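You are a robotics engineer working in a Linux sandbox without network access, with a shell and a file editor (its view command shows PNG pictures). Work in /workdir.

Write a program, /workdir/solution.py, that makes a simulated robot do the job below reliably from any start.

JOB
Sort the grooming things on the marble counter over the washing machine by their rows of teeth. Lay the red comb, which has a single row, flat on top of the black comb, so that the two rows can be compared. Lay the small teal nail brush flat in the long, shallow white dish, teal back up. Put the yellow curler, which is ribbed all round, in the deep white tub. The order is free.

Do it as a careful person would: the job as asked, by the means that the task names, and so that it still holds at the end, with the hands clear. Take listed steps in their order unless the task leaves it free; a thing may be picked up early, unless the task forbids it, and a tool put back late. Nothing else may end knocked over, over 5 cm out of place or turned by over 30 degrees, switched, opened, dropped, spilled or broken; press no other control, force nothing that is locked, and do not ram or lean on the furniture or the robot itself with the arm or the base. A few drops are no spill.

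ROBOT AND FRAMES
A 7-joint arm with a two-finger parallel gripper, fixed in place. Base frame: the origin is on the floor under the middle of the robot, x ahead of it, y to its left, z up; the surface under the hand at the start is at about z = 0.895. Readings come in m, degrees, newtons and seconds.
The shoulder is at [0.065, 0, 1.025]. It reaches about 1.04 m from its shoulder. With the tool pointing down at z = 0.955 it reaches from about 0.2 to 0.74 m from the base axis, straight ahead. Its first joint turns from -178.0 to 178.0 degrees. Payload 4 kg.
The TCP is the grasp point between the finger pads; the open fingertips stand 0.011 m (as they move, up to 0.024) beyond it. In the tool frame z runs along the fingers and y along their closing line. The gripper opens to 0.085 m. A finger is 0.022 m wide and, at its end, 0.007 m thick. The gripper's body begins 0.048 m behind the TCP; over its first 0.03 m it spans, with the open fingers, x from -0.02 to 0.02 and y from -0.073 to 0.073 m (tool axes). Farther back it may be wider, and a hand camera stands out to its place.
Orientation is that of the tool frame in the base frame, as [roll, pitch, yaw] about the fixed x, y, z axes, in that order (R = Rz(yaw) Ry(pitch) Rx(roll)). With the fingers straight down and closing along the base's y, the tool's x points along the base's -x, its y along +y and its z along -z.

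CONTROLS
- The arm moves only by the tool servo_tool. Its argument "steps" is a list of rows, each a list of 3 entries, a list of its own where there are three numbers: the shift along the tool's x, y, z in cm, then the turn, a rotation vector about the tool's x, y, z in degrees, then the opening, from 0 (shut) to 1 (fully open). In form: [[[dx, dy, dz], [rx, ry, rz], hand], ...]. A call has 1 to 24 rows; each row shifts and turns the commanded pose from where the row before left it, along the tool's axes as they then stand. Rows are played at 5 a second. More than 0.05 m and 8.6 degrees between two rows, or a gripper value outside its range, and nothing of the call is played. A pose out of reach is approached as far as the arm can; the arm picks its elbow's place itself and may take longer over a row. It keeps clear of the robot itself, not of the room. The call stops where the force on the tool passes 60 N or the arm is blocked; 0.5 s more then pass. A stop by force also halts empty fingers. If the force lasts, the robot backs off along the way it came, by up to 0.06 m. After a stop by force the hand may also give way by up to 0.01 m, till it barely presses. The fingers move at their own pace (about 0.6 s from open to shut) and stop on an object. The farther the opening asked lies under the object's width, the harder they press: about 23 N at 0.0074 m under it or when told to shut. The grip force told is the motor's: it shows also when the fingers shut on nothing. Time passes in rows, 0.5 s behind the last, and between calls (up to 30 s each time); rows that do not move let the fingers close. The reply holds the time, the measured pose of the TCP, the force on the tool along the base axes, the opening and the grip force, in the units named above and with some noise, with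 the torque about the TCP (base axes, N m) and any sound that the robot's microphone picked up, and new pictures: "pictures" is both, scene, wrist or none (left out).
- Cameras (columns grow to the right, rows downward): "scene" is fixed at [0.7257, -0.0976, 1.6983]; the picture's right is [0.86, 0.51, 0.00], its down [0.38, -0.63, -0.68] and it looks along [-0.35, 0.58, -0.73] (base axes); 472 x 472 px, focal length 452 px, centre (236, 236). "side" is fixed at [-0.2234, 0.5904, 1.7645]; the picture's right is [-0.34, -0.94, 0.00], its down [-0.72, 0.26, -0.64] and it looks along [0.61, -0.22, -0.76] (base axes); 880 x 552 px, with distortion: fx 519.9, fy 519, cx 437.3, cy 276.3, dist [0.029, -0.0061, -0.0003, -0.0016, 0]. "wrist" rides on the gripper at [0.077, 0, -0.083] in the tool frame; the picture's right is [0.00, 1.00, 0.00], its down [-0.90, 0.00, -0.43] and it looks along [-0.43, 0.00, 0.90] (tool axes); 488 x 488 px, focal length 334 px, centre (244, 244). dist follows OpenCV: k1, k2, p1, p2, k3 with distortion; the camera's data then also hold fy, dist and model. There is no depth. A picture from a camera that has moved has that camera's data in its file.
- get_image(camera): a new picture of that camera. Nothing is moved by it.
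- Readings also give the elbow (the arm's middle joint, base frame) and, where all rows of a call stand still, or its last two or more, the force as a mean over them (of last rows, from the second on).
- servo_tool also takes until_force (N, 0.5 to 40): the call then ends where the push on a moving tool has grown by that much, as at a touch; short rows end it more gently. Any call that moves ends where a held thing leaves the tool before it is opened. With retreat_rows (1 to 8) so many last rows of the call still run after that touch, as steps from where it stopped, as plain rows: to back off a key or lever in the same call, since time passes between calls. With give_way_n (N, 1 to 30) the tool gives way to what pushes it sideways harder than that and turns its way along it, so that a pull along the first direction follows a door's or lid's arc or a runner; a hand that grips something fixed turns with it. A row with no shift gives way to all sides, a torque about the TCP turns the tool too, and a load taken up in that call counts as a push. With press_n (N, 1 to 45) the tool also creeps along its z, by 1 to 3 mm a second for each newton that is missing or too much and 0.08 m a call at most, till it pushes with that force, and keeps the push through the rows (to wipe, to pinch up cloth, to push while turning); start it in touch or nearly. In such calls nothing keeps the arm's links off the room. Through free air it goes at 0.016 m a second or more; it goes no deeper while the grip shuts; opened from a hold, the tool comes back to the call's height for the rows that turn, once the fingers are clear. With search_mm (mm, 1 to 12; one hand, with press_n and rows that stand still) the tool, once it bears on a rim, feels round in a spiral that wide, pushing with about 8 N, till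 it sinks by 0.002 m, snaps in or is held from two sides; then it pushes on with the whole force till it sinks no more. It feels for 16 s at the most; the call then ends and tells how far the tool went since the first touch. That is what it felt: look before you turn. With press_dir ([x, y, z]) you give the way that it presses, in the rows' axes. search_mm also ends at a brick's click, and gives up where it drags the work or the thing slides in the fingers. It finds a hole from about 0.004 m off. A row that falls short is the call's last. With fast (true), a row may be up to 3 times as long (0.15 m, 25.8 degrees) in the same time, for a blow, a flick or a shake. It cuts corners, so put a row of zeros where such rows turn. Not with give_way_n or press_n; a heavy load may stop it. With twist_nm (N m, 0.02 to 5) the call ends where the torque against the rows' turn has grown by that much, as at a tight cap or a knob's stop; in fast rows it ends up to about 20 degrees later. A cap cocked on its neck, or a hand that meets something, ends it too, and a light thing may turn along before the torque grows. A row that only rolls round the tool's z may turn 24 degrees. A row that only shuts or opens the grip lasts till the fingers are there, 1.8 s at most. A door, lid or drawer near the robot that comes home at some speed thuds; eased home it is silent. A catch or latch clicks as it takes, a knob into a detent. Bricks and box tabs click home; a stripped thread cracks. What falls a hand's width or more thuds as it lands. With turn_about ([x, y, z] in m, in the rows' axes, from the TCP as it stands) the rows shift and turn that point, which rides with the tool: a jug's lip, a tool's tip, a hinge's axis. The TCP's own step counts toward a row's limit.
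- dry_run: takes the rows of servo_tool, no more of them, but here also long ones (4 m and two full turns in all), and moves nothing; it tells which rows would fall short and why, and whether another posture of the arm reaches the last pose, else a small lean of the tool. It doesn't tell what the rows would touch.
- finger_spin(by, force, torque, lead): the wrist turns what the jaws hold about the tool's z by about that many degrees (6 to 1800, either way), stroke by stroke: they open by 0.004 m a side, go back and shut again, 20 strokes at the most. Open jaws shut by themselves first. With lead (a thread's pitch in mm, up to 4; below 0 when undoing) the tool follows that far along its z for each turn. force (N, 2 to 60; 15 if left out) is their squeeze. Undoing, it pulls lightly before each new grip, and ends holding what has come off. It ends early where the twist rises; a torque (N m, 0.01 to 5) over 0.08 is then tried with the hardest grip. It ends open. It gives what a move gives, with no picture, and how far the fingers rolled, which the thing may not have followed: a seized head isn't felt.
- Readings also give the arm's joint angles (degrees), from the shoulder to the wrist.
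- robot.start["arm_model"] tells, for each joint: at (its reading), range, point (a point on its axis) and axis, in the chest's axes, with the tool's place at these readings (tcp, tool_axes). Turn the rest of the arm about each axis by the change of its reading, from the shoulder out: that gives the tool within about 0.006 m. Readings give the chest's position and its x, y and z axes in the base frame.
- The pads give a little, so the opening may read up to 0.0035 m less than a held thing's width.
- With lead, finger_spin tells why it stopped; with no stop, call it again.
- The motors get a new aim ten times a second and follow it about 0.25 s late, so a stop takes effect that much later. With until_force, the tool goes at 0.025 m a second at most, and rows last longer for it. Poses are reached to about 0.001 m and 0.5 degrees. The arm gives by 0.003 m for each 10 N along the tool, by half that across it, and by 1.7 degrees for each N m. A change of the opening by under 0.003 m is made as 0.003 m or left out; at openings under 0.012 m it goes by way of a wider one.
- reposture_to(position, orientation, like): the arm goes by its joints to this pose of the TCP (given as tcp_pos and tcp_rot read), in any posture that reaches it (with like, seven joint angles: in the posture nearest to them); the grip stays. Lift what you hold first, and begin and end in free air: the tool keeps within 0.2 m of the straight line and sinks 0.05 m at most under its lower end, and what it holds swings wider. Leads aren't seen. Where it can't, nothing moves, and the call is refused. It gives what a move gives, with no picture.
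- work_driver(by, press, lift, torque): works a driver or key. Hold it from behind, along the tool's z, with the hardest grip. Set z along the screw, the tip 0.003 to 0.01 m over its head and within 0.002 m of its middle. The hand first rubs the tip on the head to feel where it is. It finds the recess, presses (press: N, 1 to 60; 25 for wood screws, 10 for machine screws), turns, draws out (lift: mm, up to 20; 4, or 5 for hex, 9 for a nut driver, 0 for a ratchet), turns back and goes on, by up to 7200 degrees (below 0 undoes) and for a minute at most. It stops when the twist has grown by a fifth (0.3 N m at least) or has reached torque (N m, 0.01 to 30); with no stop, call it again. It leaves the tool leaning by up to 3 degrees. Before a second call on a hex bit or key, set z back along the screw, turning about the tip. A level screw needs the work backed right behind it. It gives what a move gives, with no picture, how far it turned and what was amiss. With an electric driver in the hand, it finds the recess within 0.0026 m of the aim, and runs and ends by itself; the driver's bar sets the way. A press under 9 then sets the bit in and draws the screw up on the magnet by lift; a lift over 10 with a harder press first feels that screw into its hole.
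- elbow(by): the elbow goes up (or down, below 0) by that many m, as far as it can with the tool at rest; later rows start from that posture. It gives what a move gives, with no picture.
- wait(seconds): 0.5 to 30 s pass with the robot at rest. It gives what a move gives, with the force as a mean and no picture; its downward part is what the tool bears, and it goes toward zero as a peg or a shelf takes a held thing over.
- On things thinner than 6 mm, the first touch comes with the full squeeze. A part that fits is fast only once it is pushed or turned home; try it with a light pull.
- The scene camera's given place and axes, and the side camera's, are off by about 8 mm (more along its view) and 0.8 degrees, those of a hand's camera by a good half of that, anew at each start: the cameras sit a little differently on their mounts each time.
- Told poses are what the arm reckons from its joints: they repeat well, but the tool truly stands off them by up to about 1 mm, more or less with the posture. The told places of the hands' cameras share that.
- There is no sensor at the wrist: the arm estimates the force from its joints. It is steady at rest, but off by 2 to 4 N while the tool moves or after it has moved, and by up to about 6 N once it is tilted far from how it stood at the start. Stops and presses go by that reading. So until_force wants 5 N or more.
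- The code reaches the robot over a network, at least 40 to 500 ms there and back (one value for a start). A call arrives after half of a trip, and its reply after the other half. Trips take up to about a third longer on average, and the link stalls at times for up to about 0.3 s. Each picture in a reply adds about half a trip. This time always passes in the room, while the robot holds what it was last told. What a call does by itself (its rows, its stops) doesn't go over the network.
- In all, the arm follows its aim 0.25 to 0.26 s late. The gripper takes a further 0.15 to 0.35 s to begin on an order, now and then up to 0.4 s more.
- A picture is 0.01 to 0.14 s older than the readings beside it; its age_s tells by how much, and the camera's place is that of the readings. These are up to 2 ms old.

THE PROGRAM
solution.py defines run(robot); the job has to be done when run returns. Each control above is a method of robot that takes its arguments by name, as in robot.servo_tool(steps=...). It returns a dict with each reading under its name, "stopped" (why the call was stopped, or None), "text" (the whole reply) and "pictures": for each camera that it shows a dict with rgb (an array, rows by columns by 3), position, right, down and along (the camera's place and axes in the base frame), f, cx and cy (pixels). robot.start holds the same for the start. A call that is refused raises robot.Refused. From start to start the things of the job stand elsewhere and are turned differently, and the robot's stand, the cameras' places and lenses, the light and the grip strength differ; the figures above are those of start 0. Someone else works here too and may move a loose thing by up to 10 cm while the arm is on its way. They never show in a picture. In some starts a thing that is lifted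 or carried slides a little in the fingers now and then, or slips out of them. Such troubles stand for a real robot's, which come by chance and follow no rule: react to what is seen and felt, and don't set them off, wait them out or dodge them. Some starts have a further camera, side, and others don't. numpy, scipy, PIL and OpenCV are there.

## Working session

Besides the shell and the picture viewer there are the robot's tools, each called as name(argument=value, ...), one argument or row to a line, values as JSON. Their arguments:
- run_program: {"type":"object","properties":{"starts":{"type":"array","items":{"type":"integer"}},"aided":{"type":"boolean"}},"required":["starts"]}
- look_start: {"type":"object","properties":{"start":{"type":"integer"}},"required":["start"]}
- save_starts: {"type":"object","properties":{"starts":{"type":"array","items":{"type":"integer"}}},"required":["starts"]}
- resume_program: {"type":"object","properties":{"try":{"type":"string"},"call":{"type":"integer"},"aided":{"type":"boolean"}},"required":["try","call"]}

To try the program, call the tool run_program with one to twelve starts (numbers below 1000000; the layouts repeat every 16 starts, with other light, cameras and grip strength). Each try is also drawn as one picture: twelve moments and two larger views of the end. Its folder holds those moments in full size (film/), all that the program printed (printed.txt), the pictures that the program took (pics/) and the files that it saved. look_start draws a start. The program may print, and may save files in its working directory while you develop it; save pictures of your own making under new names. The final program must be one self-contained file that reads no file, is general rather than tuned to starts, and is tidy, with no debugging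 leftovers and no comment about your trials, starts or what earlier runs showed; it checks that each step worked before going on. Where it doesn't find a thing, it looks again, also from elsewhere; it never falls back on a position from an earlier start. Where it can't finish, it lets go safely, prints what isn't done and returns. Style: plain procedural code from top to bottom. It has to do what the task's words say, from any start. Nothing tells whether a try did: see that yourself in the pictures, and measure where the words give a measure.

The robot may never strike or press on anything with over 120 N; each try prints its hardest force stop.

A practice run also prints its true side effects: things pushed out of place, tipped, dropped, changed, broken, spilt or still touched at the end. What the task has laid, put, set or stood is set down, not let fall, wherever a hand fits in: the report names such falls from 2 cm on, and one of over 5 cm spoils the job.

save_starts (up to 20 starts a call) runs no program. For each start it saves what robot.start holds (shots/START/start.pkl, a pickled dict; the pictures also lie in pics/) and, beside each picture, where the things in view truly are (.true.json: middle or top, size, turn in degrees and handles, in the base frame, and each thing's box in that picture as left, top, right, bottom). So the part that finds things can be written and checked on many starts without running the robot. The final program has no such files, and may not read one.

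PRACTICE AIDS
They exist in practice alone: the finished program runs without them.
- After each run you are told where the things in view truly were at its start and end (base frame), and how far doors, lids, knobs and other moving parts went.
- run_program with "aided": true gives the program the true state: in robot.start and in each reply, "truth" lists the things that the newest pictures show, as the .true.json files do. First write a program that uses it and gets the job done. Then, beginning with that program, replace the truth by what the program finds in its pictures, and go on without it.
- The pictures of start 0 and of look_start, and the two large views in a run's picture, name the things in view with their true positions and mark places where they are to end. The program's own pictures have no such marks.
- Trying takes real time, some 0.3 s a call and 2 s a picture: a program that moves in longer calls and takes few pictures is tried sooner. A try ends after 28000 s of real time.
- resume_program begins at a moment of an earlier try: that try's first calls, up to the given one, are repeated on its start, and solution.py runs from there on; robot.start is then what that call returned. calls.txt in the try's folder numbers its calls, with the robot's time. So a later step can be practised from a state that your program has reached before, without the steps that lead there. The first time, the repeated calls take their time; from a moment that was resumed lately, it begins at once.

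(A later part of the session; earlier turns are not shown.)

View /tmp/scene0.png

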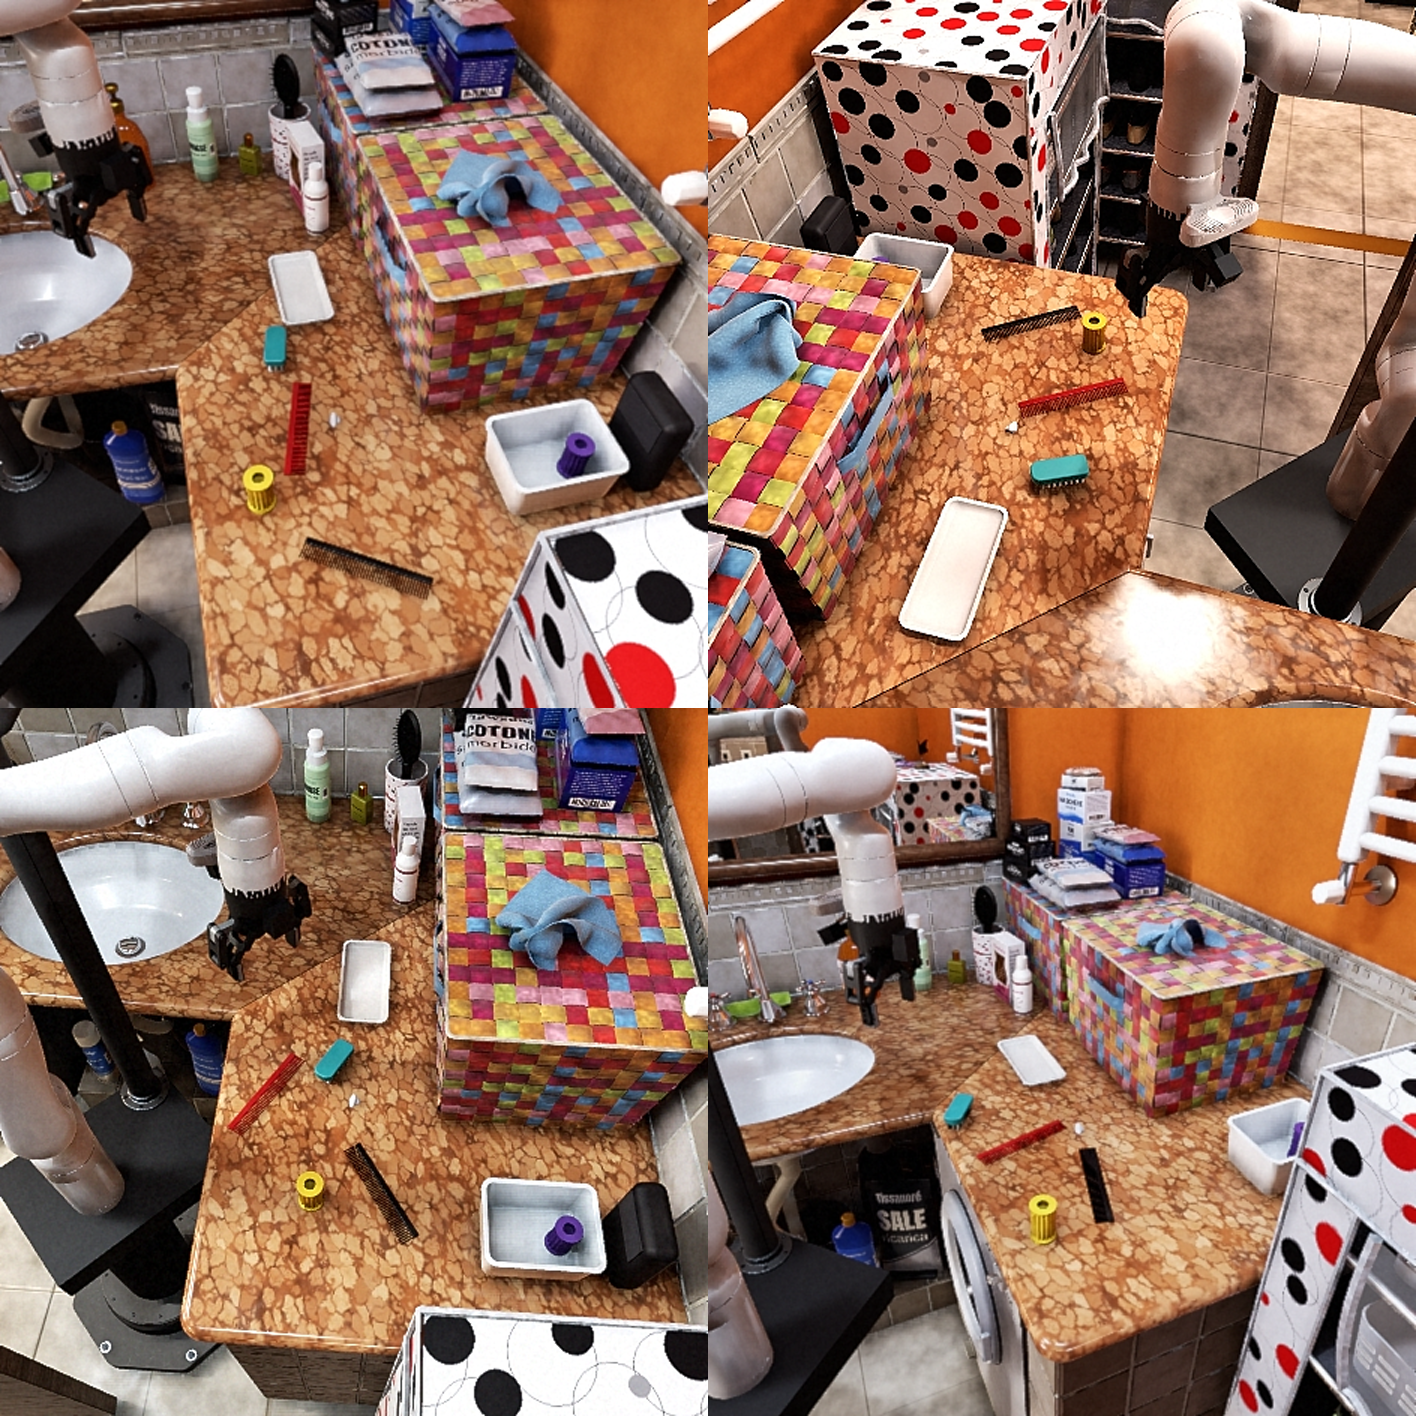

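View /tmp/scene1.png

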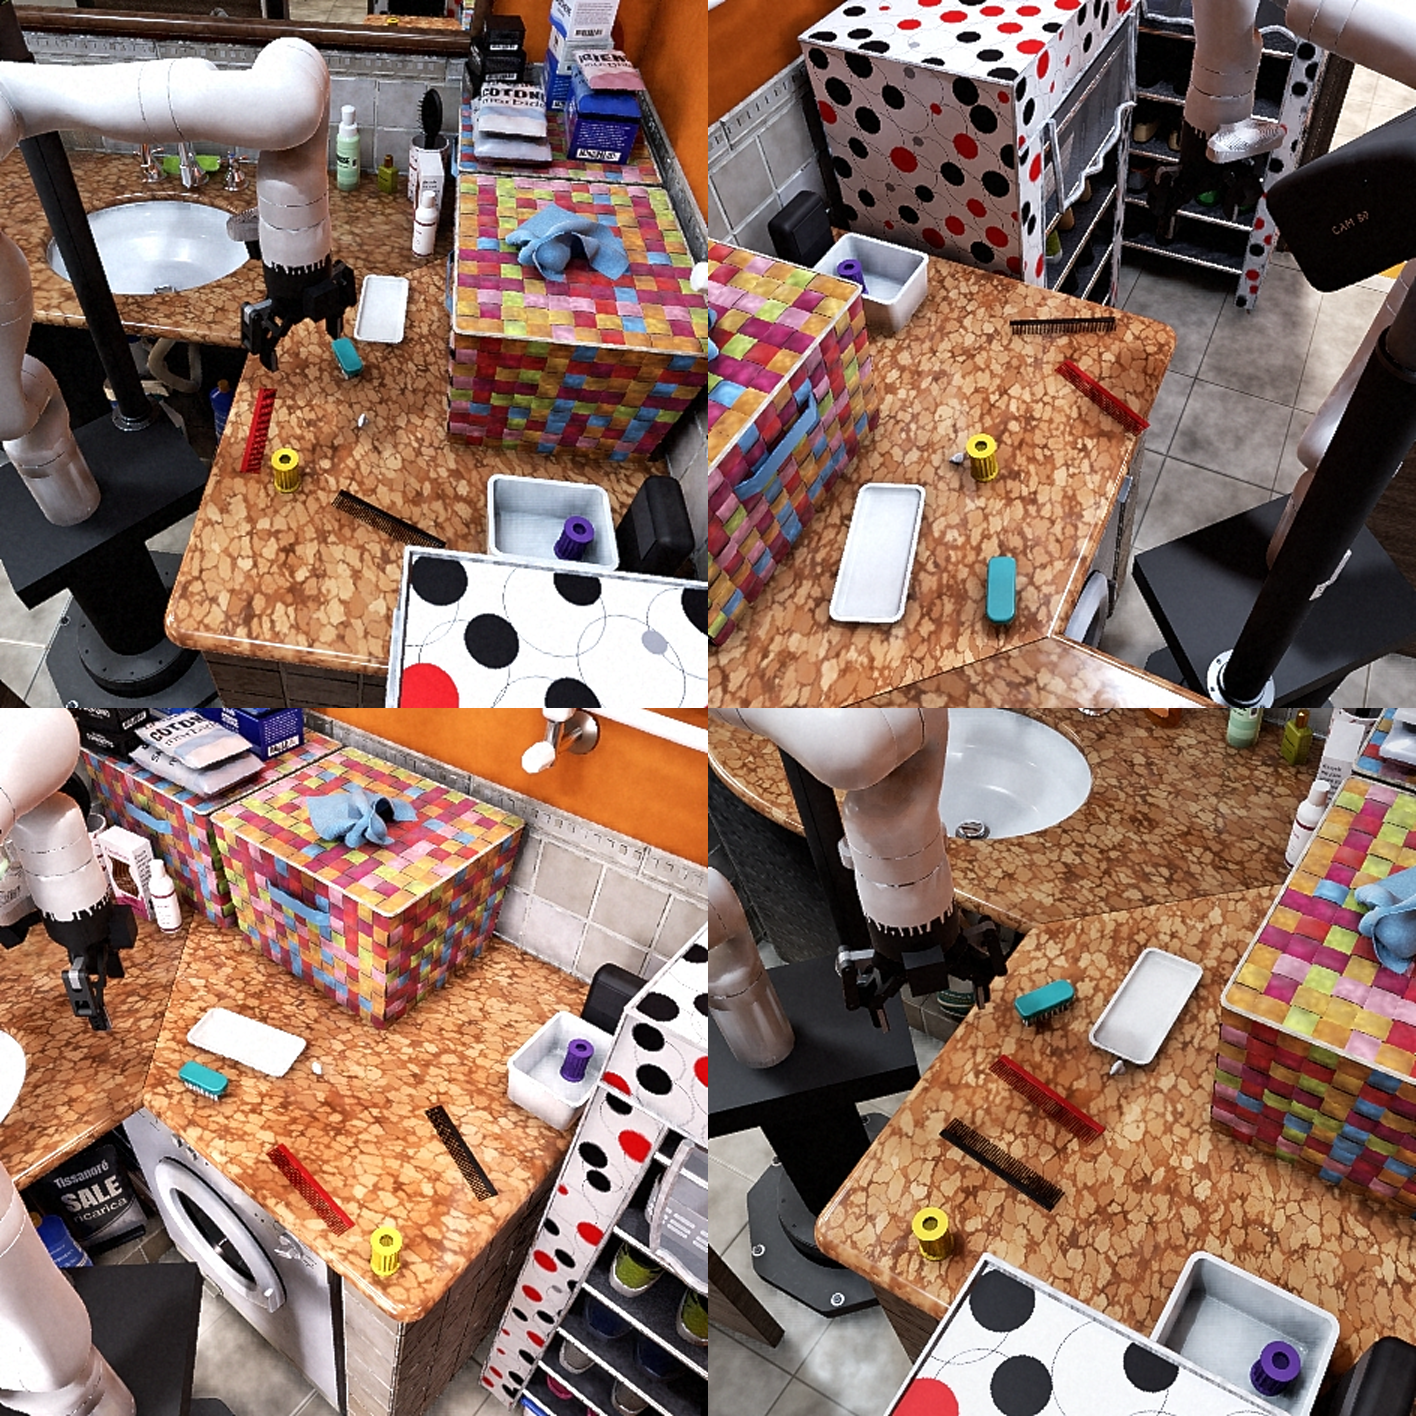

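View /tmp/scene2.png

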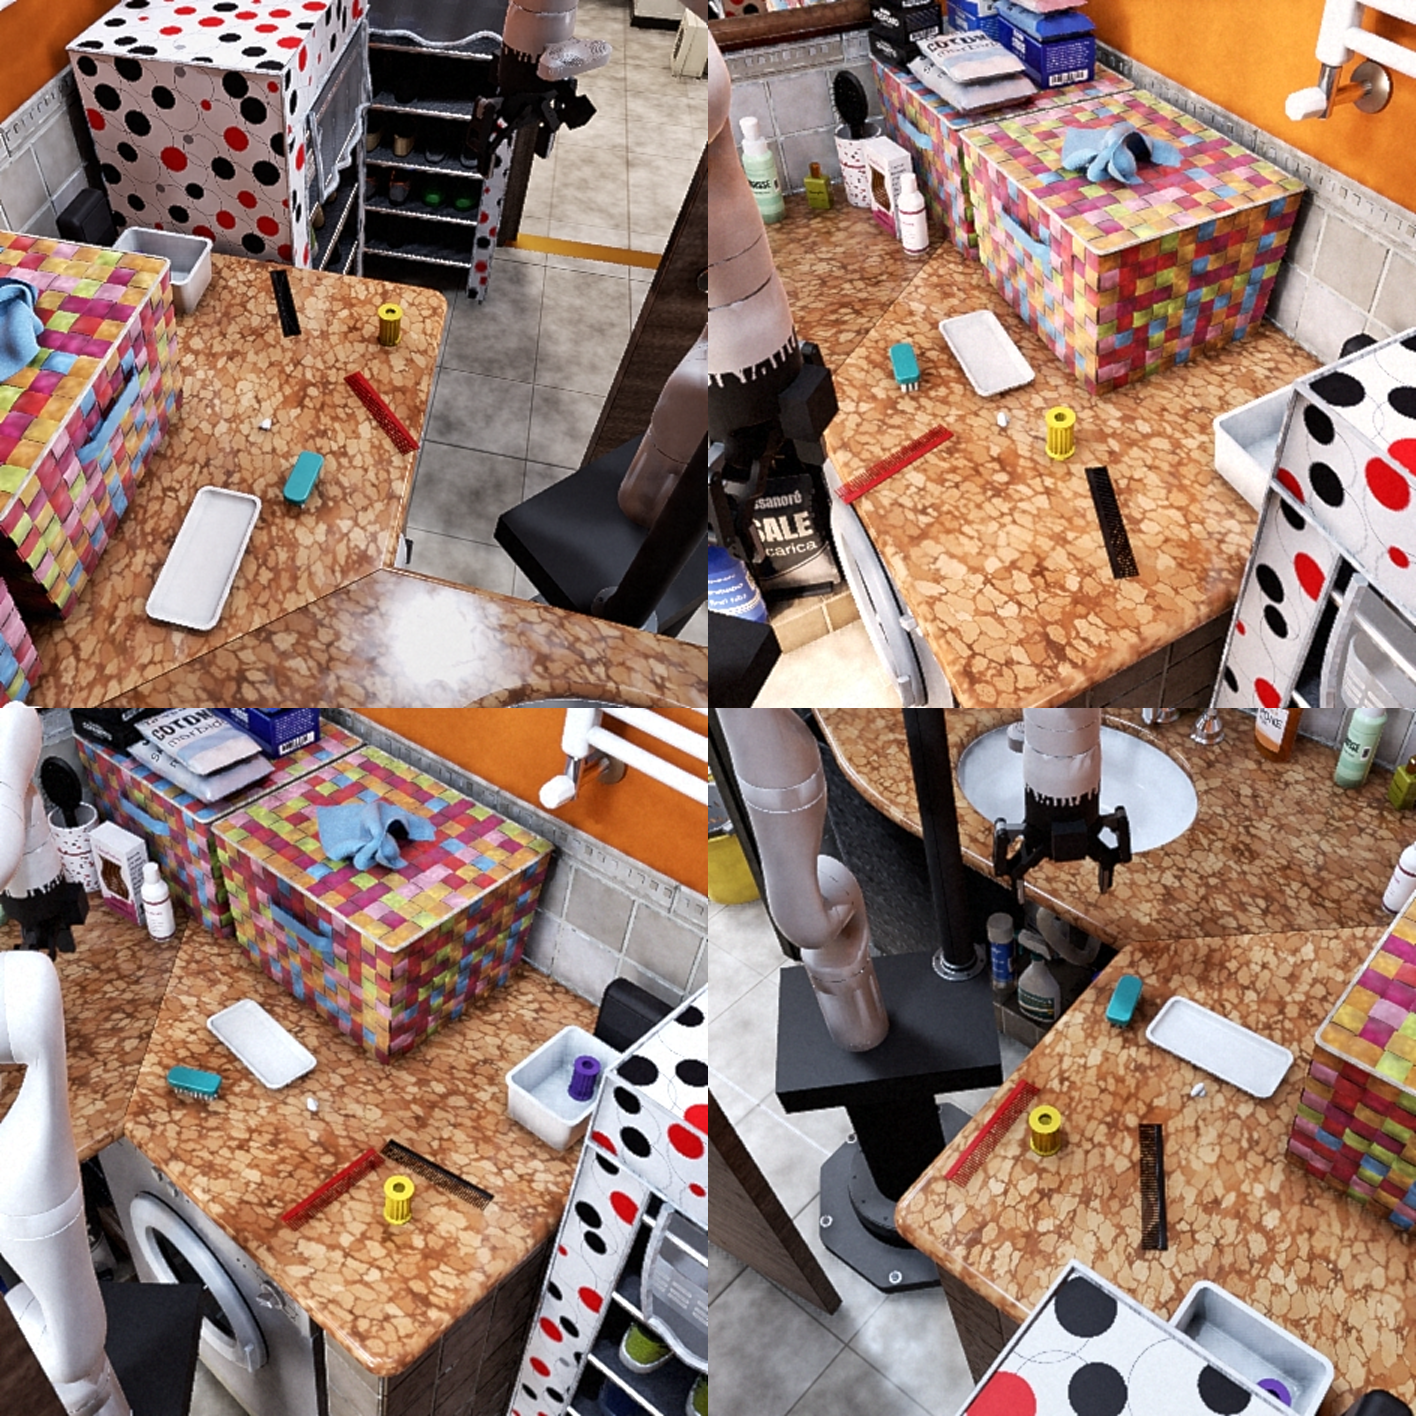

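View /tmp/scene3.png

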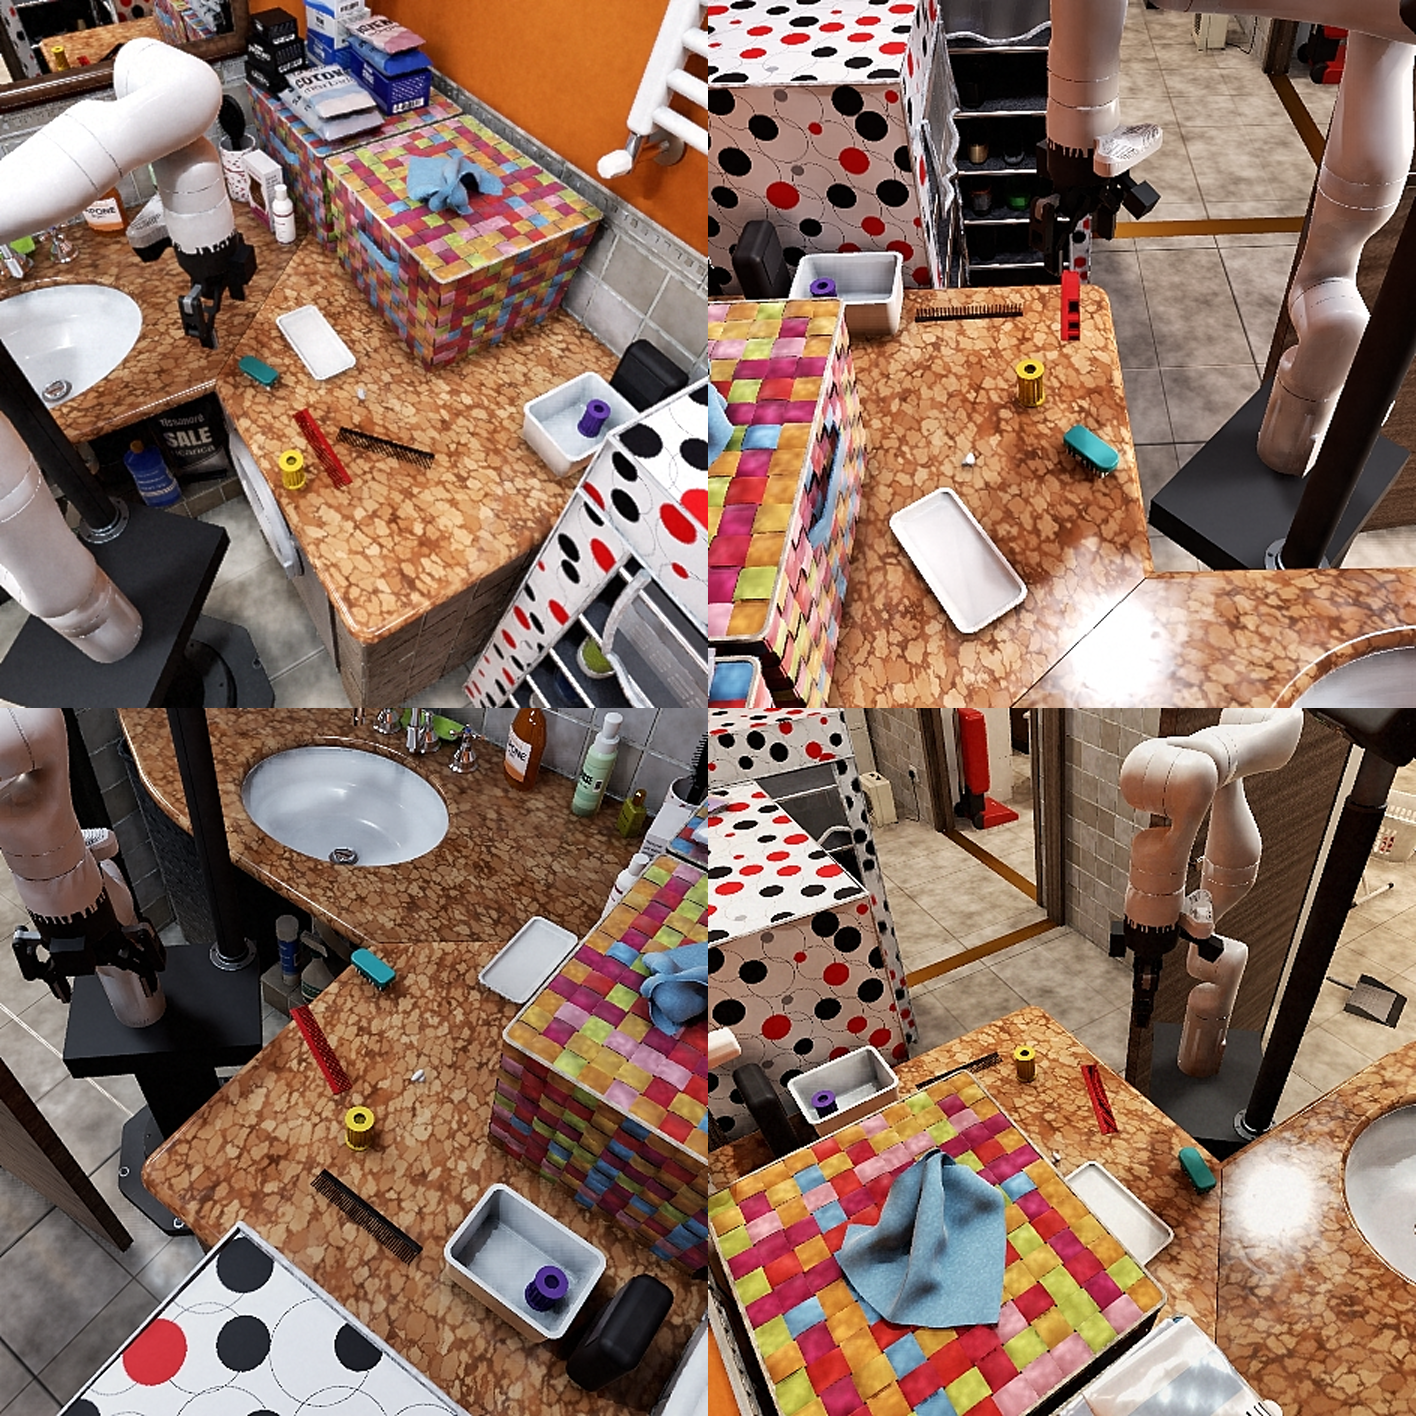

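```bash
mkdir -p /workdir/dev; cd /workdir; cat > dev/tri.py <<'E'
import pickle,numpy as np
def cam(i): return pickle.load(open(f'/workdir/shots/{i}/start.pkl','rb'))['pictures']['scene']
def ray(i,p):
    c=cam(i); x=(p[0]%708)/1.5; y=(p[1]%708)/1.5
    d=c['along']+c['right']*(x-c['cx'])/c['f']+c['down']*(y-c['cy'])/c['f']
    return c['position'],d/np.linalg.norm(d)
def tri(obs):
    A=np.zeros((3,3));b=np.zeros(3)
    for i,p in obs.items():
        o,d=ray(i,p);M=np.eye(3)-np.outer(d,d);A+=M;b+=M@o
    X=np.linalg.solve(A,b)
    return np.round([(X[0]+X[1])/2**.5,(X[1]-X[0])/2**.5,X[2]],3)
print('basket top fr',tri({1:(920,270),6:(388,915),7:(1221,1012),12:(441,286),14:(504,1036),11:(1316,1037)}))
print('basket bot fr',tri({6:(385,1030),7:(1211,1150),12:(437,371),14:(490,1140),11:(1288,1175)}))
print('basket top br',tri({6:(524,822),12:(601,216)}))
print('basket top fl',tri({6:(212,815),12:(322,160),7:(1370,780)}))
print('rack top',tri({1:(1032,78),7:(988,1253),12:(606,441),14:(240,1223),11:(1072,1263)}))
print('counter fr',tri({1:(1188,290),7:(812,1235),12:(362,640),14:(140,1170),11:(895,1210),6:(400,1322)}))
print('counter inner',tri({1:(1140,570),7:(1030,930),12:(215,385),11:(1122,942),6:(140,1103)}))
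print('valve',tri({6:(535,760),12:(612,165),1:(725,125)}))
print('handle',tri({6:(290,905),12:(372,262),1:(875,430)}))
E
python3 dev/tri.py
python3 -c "
import cv2
a=cv2.imread('/workdir/shots/15/pics/000_scene.png')[90:260,240:380]
b=cv2.imread('/workdir/shots/12/pics/000_scene.png')[80:250,60:200]
c=cv2.imread('/workdir/shots/13/pics/000_scene.png')[30:200,190:330]
import numpy as np
cv2.imwrite('/tmp/g.png',cv2.resize((255*(np.hstack([a,b,c])/255)**0.6).astype('uint8'),None,fx=3,fy=3,interpolation=cv2.INTER_CUBIC))
"
```

```text
basket top fr [0.694 0.034 1.155]
basket bot fr [0.723 0.045 0.901]
basket top br [1.239 0.166 1.012]
basket top fl [0.713 0.458 1.134]
rack top [ 0.651 -0.322  1.243]
counter fr [ 0.366 -0.287  0.896]
counter inner [0.348 0.236 0.89 ]
valve [ 0.939 -0.009  1.307]
handle [0.681 0.227 1.074]
```

View /tmp/g.png

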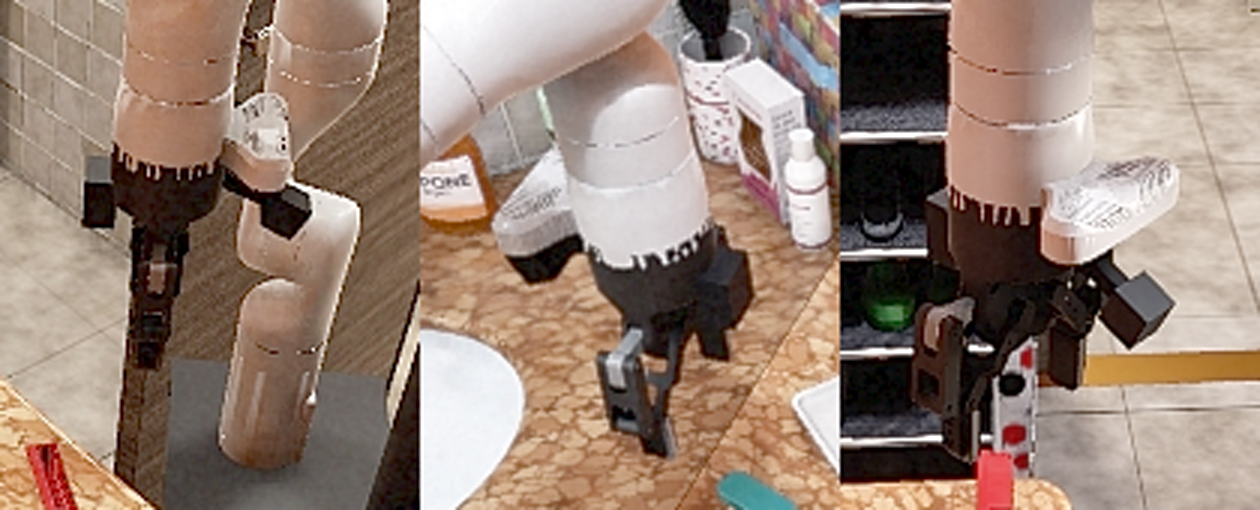

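```bash
cd /workdir; cat > dev/base.py <<'E'
import numpy as np, pickle
from scipy.spatial.transform import Rotation as Rot
def pose(r):
    return np.array(r['tcp_pos'],float), Rot.from_euler('xyz',r['tcp_rot'],degrees=True).as_matrix()
def orient(phi,tilt=0.0,toward=None):
    """tool x toward azimuth phi; fingers lean by tilt toward azimuth `toward`"""
    toward=phi if toward is None else toward
    a=np.radians(toward)
    lean=Rot.from_rotvec(np.radians(tilt)*np.array([np.sin(a),-np.cos(a),0])).as_matrix()
    return lean@Rot.from_euler('z',phi,degrees=True).as_matrix()@np.diag([1.,-1,-1])
def rows_to(p,R,way,hand,step=0.04,turn=7.5):
    rows=[]
    for q,S in way:
        q=np.array(q,float)
        rv=Rot.from_matrix(R.T@S).as_rotvec()
        n=max(1,int(np.ceil(max(np.linalg.norm(q-p)/step,np.degrees(np.linalg.norm(rv))/turn))))
        d=(q-p)/n; dR=Rot.from_rotvec(rv/n).as_matrix()
        for i in range(n):
            rows.append([(R.T@d*100).tolist(),np.degrees(rv/n).tolist(),hand]); R=R@dR
        p=q
    return rows
ST={}
def go(robot,way,hand,pictures='none',step=0.04,**kw):
    p,R=pose(ST['r'])
    rows=rows_to(p,R,way,hand,step)
    while rows:
        part,rows=rows[:24],rows[24:]
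        r=robot.servo_tool(steps=part,pictures='none' if rows else pictures,**kw)
        ST['r']=r
        if r['stopped']: print('STOP',r['stopped']); break
    p,R=pose(r)
    print('go t',r['t'],'err mm',np.round((p-way[-1][0])*1000,1),'deg',np.round(np.degrees(Rot.from_matrix(R.T@way[-1][1]).magnitude()),2),'J',r['joint angles'],'F',r['force'],'gap',r['finger_gap'])
    return r
def uv(u,v,z): return np.array([(u-v)/2**.5,(u+v)/2**.5,z])
E
cat > dev/e1.py <<'E'
def run(robot):
    ST['r']=robot.start
    log=[]
    p,R=pose(robot.start)
    mid=uv(0.40,0,1.2)
    r=go(robot,[(mid,orient(120))],1.0,'wrist'); log.append(r)
    print(r['text']); print(r.keys())
    for u,v,z,phi,tilt in [(0.42,0.2,1.2,45,25),(0.42,0.0,1.2,45,25),(0.42,-0.15,1.2,45,25),(0.55,-0.15,1.2,45,40)]:
        r=go(robot,[(uv(u,v,z),orient(phi,tilt))],1.0,'wrist'); log.append(r)
    r=robot.get_image(camera='wrist'); print(r['text'],r.keys())
    r=robot.dry_run(steps=[[[0,0,40],[0,0,0],1.0]]); print(r)
    pickle.dump(log,open('log.pkl','wb'))
E
cat dev/base.py dev/e1.py > solution.py
```

```text
(no output)
```

run_program(
  starts=[0,9],
  aided=true,
)

```text
start 0: the program ran to its end; ended at 16 s after 7 calls; force stops 0; side effects: none; picture: runs/002_start0/film.png
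truly, at the start (base frame, m): comb middle [0.351, 0.389, 0.897], turned 120.0 degrees; comb middle [0.546, 0.252, 0.897], turned 12.0 degrees; bench nail brush middle [0.239, 0.488, 0.911], turned 125.0 degrees; wax disc dish top [0.181, 0.639, 0.899], turned -45.0 degrees; hair curler middle [0.38, 0.26, 0.925], turned -91.0 degrees; white plastic tub top [0.689, 0.499, 0.899], turned -45.0 degrees; wax disc dish middle [0.181, 0.639, 0.901], turned -45.0 degrees; cotton wool ball middle [0.39, 0.423, 0.902]; washing machine half load key middle [0.175, 0.361, 0.768], slid to -0.0 (shut 0.0, open 0.004)
truly, at the end (base frame, m): comb middle [0.351, 0.389, 0.897], turned 120.0 degrees; comb middle [0.546, 0.252, 0.897], turned 12.0 degrees; bench nail brush middle [0.239, 0.488, 0.911], turned 125.0 degrees; wax disc dish top [0.181, 0.639, 0.899], turned -45.0 degrees; hair curler middle [0.38, 0.26, 0.925], turned -91.0 degrees; white plastic tub top [0.689, 0.499, 0.899], turned -45.0 degrees; cotton wool ball middle [0.39, 0.423, 0.902]; white plastic tub middle [0.689, 0.499, 0.934], turned -45.0 degrees; towel radiator return valve middle [0.708, 0.623, 1.3], turned to 180.0 degrees (shut 0.0, open 180.0); hair curler middle [0.717, 0.528, 0.929], turned -45.0 degrees; light blue cleaning cloth middle [0.471, 0.71, 1.171], its own corners [[0.447, 0.718, 1.155], [0.522, 0.659, 1.157], [0.563, 0.723, 1.155], [0.384, 0.802, 1.158]], 41% lying open
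truly, parts that move: washing machine half load key slides from 0 (shut) to 4 (open) mm: -0 at the start, -0 to -0 on the way, -0 at the end; right woven basket lid turns from 0 (shut) to 92 (open) degrees: -0 at the start, -0 to -0 on the way, -0 at the end; towel radiator return valve turns from 0 (shut) to 180 (open) degrees: 180 at the start, 180 to 180 on the way, 180 at the end
t the tool's z of", 'chest position', 'chest axes', 'truth', 'pictures'])
go t 6.5 err mm [-1.   1.1 -0.6] deg 0.24 J [69.8, 5.7, -22.5, 78.2, 20.6, 79.4, -47.5] F [2.5, -1.2, -0.3] gap 0.0851
go t 10.8 err mm [-0.2 -1.6  0.4] deg 0.3 J [-23.0, 30.4, -123.7, 90.1, 45.6, 90.1, -48.8] F [0.6, 0.1, -0.9] gap 0.0851
go t 13.0 err mm [-0.3  0.8  0.1] deg 0.2 J [-34.8, 43.8, -129.1, 88.0, 53.1, 97.3, -34.6] F [0.8, -1.4, -0.9] gap 0.0851
go t 15.2 err mm [ 1.2 -1.3 -0.5] deg 0.46 J [-25.4, 47.7, -119.5, 88.0, 68.2, 80.8, -36.0] F [1.4, -1.4, -1.3] gap 0.0851
taken dict_keys(['stopped', 'text', 'taken', 'truth', 'pictures'])
{'stopped': None, 'text': 'every row is in reach', 'every row is in reach': '', 'truth': [{'name': 'comb', 'centre': [0.351, 0.389, 0.897], 'size': [0.17, 0.03, 0.004], 'yaw': 120.0, 'tilt': 0, 'foot_top_z': [0.895, 0.899]}, {'name': 'comb', 'centre': [0.546, 0.252, 0.897], 'size': [0.17, 0.03, 0.004], 'yaw': 12.0, 'tilt': 0, 'foot_top_z': [0.895, 0.899]}, {'name': 'bench nail brush', 'centre': [0.239, 0.488, 0.911], 'size': [0.08, 0.034, 0.032], 'yaw': 125.0, 'tilt': 0, 'foot_top_z': [0.895, 0.927]}, {'name': 'wax disc dish', 'top': [0.181, 0.639, 0.899], 'size': [0.166, 0.068], 'yaw': -45.0}, {'name': 'hair curler', 'centre': [0.38, 0.26, 0.925], 'size': [0.038, 0.036, 0.06], 'yaw': -91.0, 'tilt': 0, 'foot_top_z': [0.895, 0.955]}, {'name': 'white plastic tub', 'top': [0.689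, 0.499, 0.899], 'size': [0.099, 0.134], 'yaw': -45.0}, {'name': 'cotton wool ball', 'centre': [0.39, 0.423, 0.902], 'corners': [[0.396, 0.432, 0.898], [0.384, 0.429, 0.906], [0.385, 0.418, 0.9], [0.396, 0.413, 0.901]], 'top_z': 0.91}, {'name': 'white plastic tub', 'centre': [0.689, 0.499, 0.934], 'size': [0.115, 0.15, 0.078], 'yaw': -45.0, 'tilt': 0, 'foot_top_z': [0.895, 0.973]}, {'name': 'towel radiator return valve', 'centre': [0.708, 0.623, 1.3], 'handles': [[0.706, 0.621, 1.3]], 'moves': 'turns', 'axis': [-0.71, -0.71, 0.0], 'pivot': [0.72, 0.635, 1.3], 'now': 180.0, 'shut_open': [0.0, 180.0]}, {'name': 'hair curler', 'centre': [0.717, 0.528, 0.929], 'size': [0.038, 0.036, 0.06], 'yaw': -45.0, 'tilt': 0, 'foot_top_z': [0.899, 0.959]}, {'name': 'light blue cleaning cloth', 'centre': [0.471, 0.71, 1.171], 'corners': [[0.532, 0.786, 1.155], [0.384, 0.802, 1.158], [0.417, 0.661, 1.162], [0.522, 0.659, 1.157]], 'top_z': 1.215, 'own_corners': [[0.447, 0.718, 1.155], [0.522, 0.659, 1.157], [0.563, 0.723, 1.155], [0.384, 0.802, 1.158]], 'lies_open': 0.41}], 'pictures': {}}

start 9: the program ran to its end; ended at 16 s after 7 calls; force stops 0; side effects: none; picture: runs/002_start9/film.png
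truly, at the start (base frame, m): comb middle [0.279, 0.389, 0.897], turned -120.0 degrees; comb middle [0.564, 0.37, 0.897], turned 115.0 degrees; bench nail brush middle [0.225, 0.552, 0.911], turned 122.0 degrees; wax disc dish top [0.32, 0.626, 0.899], turned -50.0 degrees; hair curler middle [0.477, 0.466, 0.925], turned -145.0 degrees; door thumb turn middle [0.195, -0.183, 1.007], turned to -0.0 degrees (shut 0.0, open 90.0)
truly, at the end (base frame, m): comb middle [0.279, 0.389, 0.897], turned -120.0 degrees; comb middle [0.564, 0.37, 0.897], turned 115.0 degrees; bench nail brush middle [0.225, 0.552, 0.911], turned 122.0 degrees; wax disc dish top [0.32, 0.626, 0.899], turned -50.0 degrees; hair curler middle [0.477, 0.466, 0.925], turned -145.0 degrees; white plastic tub top [0.759, 0.5, 0.899], turned -45.0 degrees; cotton wool ball middle [0.39, 0.494, 0.902]; white plastic tub middle [0.759, 0.5, 0.934], turned -45.0 degrees
truly, parts that move: door thumb turn turns from 0 (shut) to 90 (open) degrees: -0 at the start, -0 to -0 on the way, -0 at the end; washing machine programme dial turns from 0 (shut) to 270 (open) degrees: 0 at the start, 0 to 0 on the way, 0 at the end; washing machine half load key slides from 0 (shut) to 4 (open) mm: -0 at the start, -0 to -0 on the way, -0 at the end
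force: 0.0
joint angles: [175.5, -13.2, 108.8, 72.1, 12.9, 103.1, 56.6]
elbow: [0.151, 0.007, 1.4361]
joints allow a turn about the tool's z of: [230.0, -140.0]
chest position: [-0.0001, -0.0, 1.0248]
chest axes: [[1.0, 0.0, 0.0], [0.0, 1.0, 0.0], [0.0, 0.0, 1.0]]
dict_keys(['stopped', 'text', 't', 'tcp_pos', 'tcp_rot', 'force', 'ft_torque', 'finger_gap', 'grasp_force', 'joint angles', 'elbow', "joints allow a turn about the tool's z of", 'chest position', 'chest axes', 'truth', 'pictures'])
go t 7.3 err mm [ 24.8 -31.6   1.5] deg 15.5 J [174.8, -5.0, 89.5, 81.6, 15.9, 80.6, -24.5] F [-0.6, -0.9, 0.4] gap 0.0851
go t 9.9 err mm [0.6 0.5 0.6] deg 0.22 J [139.6, -23.8, 51.9, 92.1, 35.0, 83.4, -40.1] F [-1.7, -0.5, 0.1] gap 0.0851
go t 12.0 err mm [-0.1 -0.3 -0.8] deg 0.4 J [132.1, -38.1, 51.7, 90.7, 43.4, 89.4, -26.8] F [0.6, -0.9, 0.3] gap 0.0851
go t 14.1 err mm [0.2 0.1 0.2] deg 0.1 J [143.0, -39.3, 64.8, 91.1, 55.6, 69.5, -29.8] F [-0.2, -0.5, 0.5] gap 0.0851
taken dict_keys(['stopped', 'text', 'taken', 'truth', 'pictures'])
{'stopped': None, 'text': 'would fall short: row 1 (row 1: joint 1 at its end (1 is at the shoulder); short by 0.071 m and 0.0 degrees; another posture of the arm reaches the last pose)', 'would fall short': 'row 1 (row 1: joint 1 at its end (1 is at the shoulder); short by 0.071 m and 0.0 degrees; another posture of the arm reaches the last pose)', 'truth': [{'name': 'comb', 'centre': [0.279, 0.389, 0.897], 'size': [0.17, 0.03, 0.004], 'yaw': -120.0, 'tilt': 0, 'foot_top_z': [0.895, 0.899]}, {'name': 'comb', 'centre': [0.564, 0.37, 0.897], 'size': [0.17, 0.03, 0.004], 'yaw': 115.0, 'tilt': 0, 'foot_top_z': [0.895, 0.899]}, {'name': 'bench nail brush', 'centre': [0.225, 0.552, 0.911], 'size': [0.08, 0.034, 0.032], 'yaw': 122.0, 'tilt': 0, 'foot_top_z':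 [0.895, 0.927]}, {'name': 'wax disc dish', 'top': [0.32, 0.626, 0.899], 'size': [0.166, 0.068], 'yaw': -50.0}, {'name': 'hair curler', 'centre': [0.477, 0.466, 0.925], 'size': [0.038, 0.036, 0.06], 'yaw': -145.0, 'tilt': 0, 'foot_top_z': [0.895, 0.955]}, {'name': 'white plastic tub', 'top': [0.759, 0.5, 0.899], 'size': [0.099, 0.134], 'yaw': -45.0}, {'name': 'cotton wool ball', 'centre': [0.39, 0.494, 0.902], 'corners': [[0.396, 0.503, 0.898], [0.383, 0.5, 0.906], [0.385, 0.489, 0.9], [0.396, 0.484, 0.901]], 'top_z': 0.91}, {'name': 'white plastic tub', 'centre': [0.759, 0.5, 0.934], 'size': [0.115, 0.15, 0.078], 'yaw': -45.0, 'tilt': 0, 'foot_top_z': [0.895, 0.973]}], 'pictures': {}}
```

```bash
cd /workdir; ls runs/002_start0 runs/002_start0/pics; cat runs/002_start0/printed.txt | cut -c1-250 | head -30; cat runs/002_start9/printed.txt | cut -c1-250 | head -5; cat runs/002_start0/calls.txt | cut -c1-200
cat > dev/mont.py <<'E'
import sys,cv2,numpy as np
def mont(files,out,cols=3,s=1.0):
    ims=[cv2.imread(f) if isinstance(f,str) else f for f in files]
    h=max(i.shape[0] for i in ims); w=max(i.shape[1] for i in ims)
    ims=[cv2.copyMakeBorder(i,0,h-i.shape[0],0,w-i.shape[1],0) for i in ims]
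    while len(ims)%cols: ims.append(ims[0]*0)
    m=np.vstack([np.hstack(ims[i:i+cols]) for i in range(0,len(ims),cols)])
    cv2.imwrite(out,cv2.resize(m,None,fx=s,fy=s,interpolation=cv2.INTER_AREA if s<1 else cv2.INTER_CUBIC))
if __name__=='__main__':
    mont(sys.argv[4:],sys.argv[1],int(sys.argv[2]),float(sys.argv[3]))
E
python3 dev/mont.py /tmp/m.png 3 1 runs/002_start0/pics/*wrist.png
```

```text
runs/002_start0:
calls.txt
film
film.png
log.pkl
pics
printed.txt
solution.py

runs/002_start0/pics:
000_scene.json
000_scene.png
000_side.json
000_side.png
000_wrist.json
000_wrist.png
001_wrist.json
001_wrist.png
002_wrist.json
002_wrist.png
004_wrist.json
004_wrist.png
005_wrist.json
005_wrist.png
007_wrist.json
007_wrist.png
008_wrist.json
008_wrist.png
go t 2.4 err mm [ 0.6 -0.3 -0.4] deg 0.35 J [66.0, 7.1, 17.9, 70.9, -2.4, 102.5, 71.0] F [-0.3, 0.1, -0.3] gap 0.0851
t: 2.4
tcp_pos: [0.2834, 0.2825, 1.1996]
tcp_rot: [-179.8, -0.2, 119.8]
force: [-0.3, 0.1, -0.3]
ft_torque: [-0.11, -0.07, -0.07]
finger_gap: 0.0851
grasp_force: 0.1
joint angles: [66.0, 7.1, 17.9, 70.9, -2.4, 102.5, 71.0]
elbow: [0.087, 0.0468, 1.4419]
joints allow a turn about the tool's z of: [250.0, -100.0]
chest position: [-0.0001, 0.0, 1.0247]
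chest axes: [[1.0, 0.0, 0.0], [0.0, 1.0, 0.0], [0.0, 0.0, 1.0]]
dict_keys(['stopped', 'text', 't', 'tcp_pos', 'tcp_rot', 'force', 'ft_torque', 'finger_gap', 'grasp_force', 'joint angles', 'elbow', "joints allow a turn about the tool's z of", 'chest position', 'chest axes', 'truth', 'pictures'])
go t 6.5 err mm [-1.   1.1 -0.6] deg 0.24 J [69.8, 5.7, -22.5, 78.2, 20.6, 79.4, -47.5] F [2.5, -1.2, -0.3] gap 0.0851
go t 10.8 err mm [-0.2 -1.6  0.4] deg 0.3 J [-23.0, 30.4, -123.7, 90.1, 45.6, 90.1, -48.8] F [0.6, 0.1, -0.9] gap 0.0851
go t 13.0 err mm [-0.3  0.8  0.1] deg 0.2 J [-34.8, 43.8, -129.1, 88.0, 53.1, 97.3, -34.6] F [0.8, -1.4, -0.9] gap 0.0851
go t 15.2 err mm [ 1.2 -1.3 -0.5] deg 0.46 J [-25.4, 47.7, -119.5, 88.0, 68.2, 80.8, -36.0] F [1.4, -1.4, -1.3] gap 0.0851
taken dict_keys(['stopped', 'text', 'taken', 'truth', 'pictures'])
{'stopped': None, 'text': 'every row is in reach', 'every row is in reach': '', 'truth': [{'name': 'comb', 'centre': [0.351, 0.389, 0.897], 'size': [0.17, 0.03, 0.004], 'yaw': 120.0, 'tilt': 0, 'foot_top_z': [0.895, 0.899]}, {'name': 'comb', 'centre'
go t 2.7 err mm [ 0.5  0.3 -0.5] deg 0.22 J [175.5, -13.2, 108.8, 72.1, 12.9, 103.1, 56.6] F [-0.3, -1.2, 0.1] gap 0.0851
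t: 2.7
tcp_pos: [0.2833, 0.2831, 1.1995]
tcp_rot: [179.9, 0.0, 119.8]
force: [-0.3, -1.2, 0.1]
1 2.4 s servo_tool
2 6.5 s servo_tool
3 10.8 s servo_tool
4 13.0 s servo_tool
5 15.2 s servo_tool
6 15.3 s get_image
7 15.5 s dry_run
```

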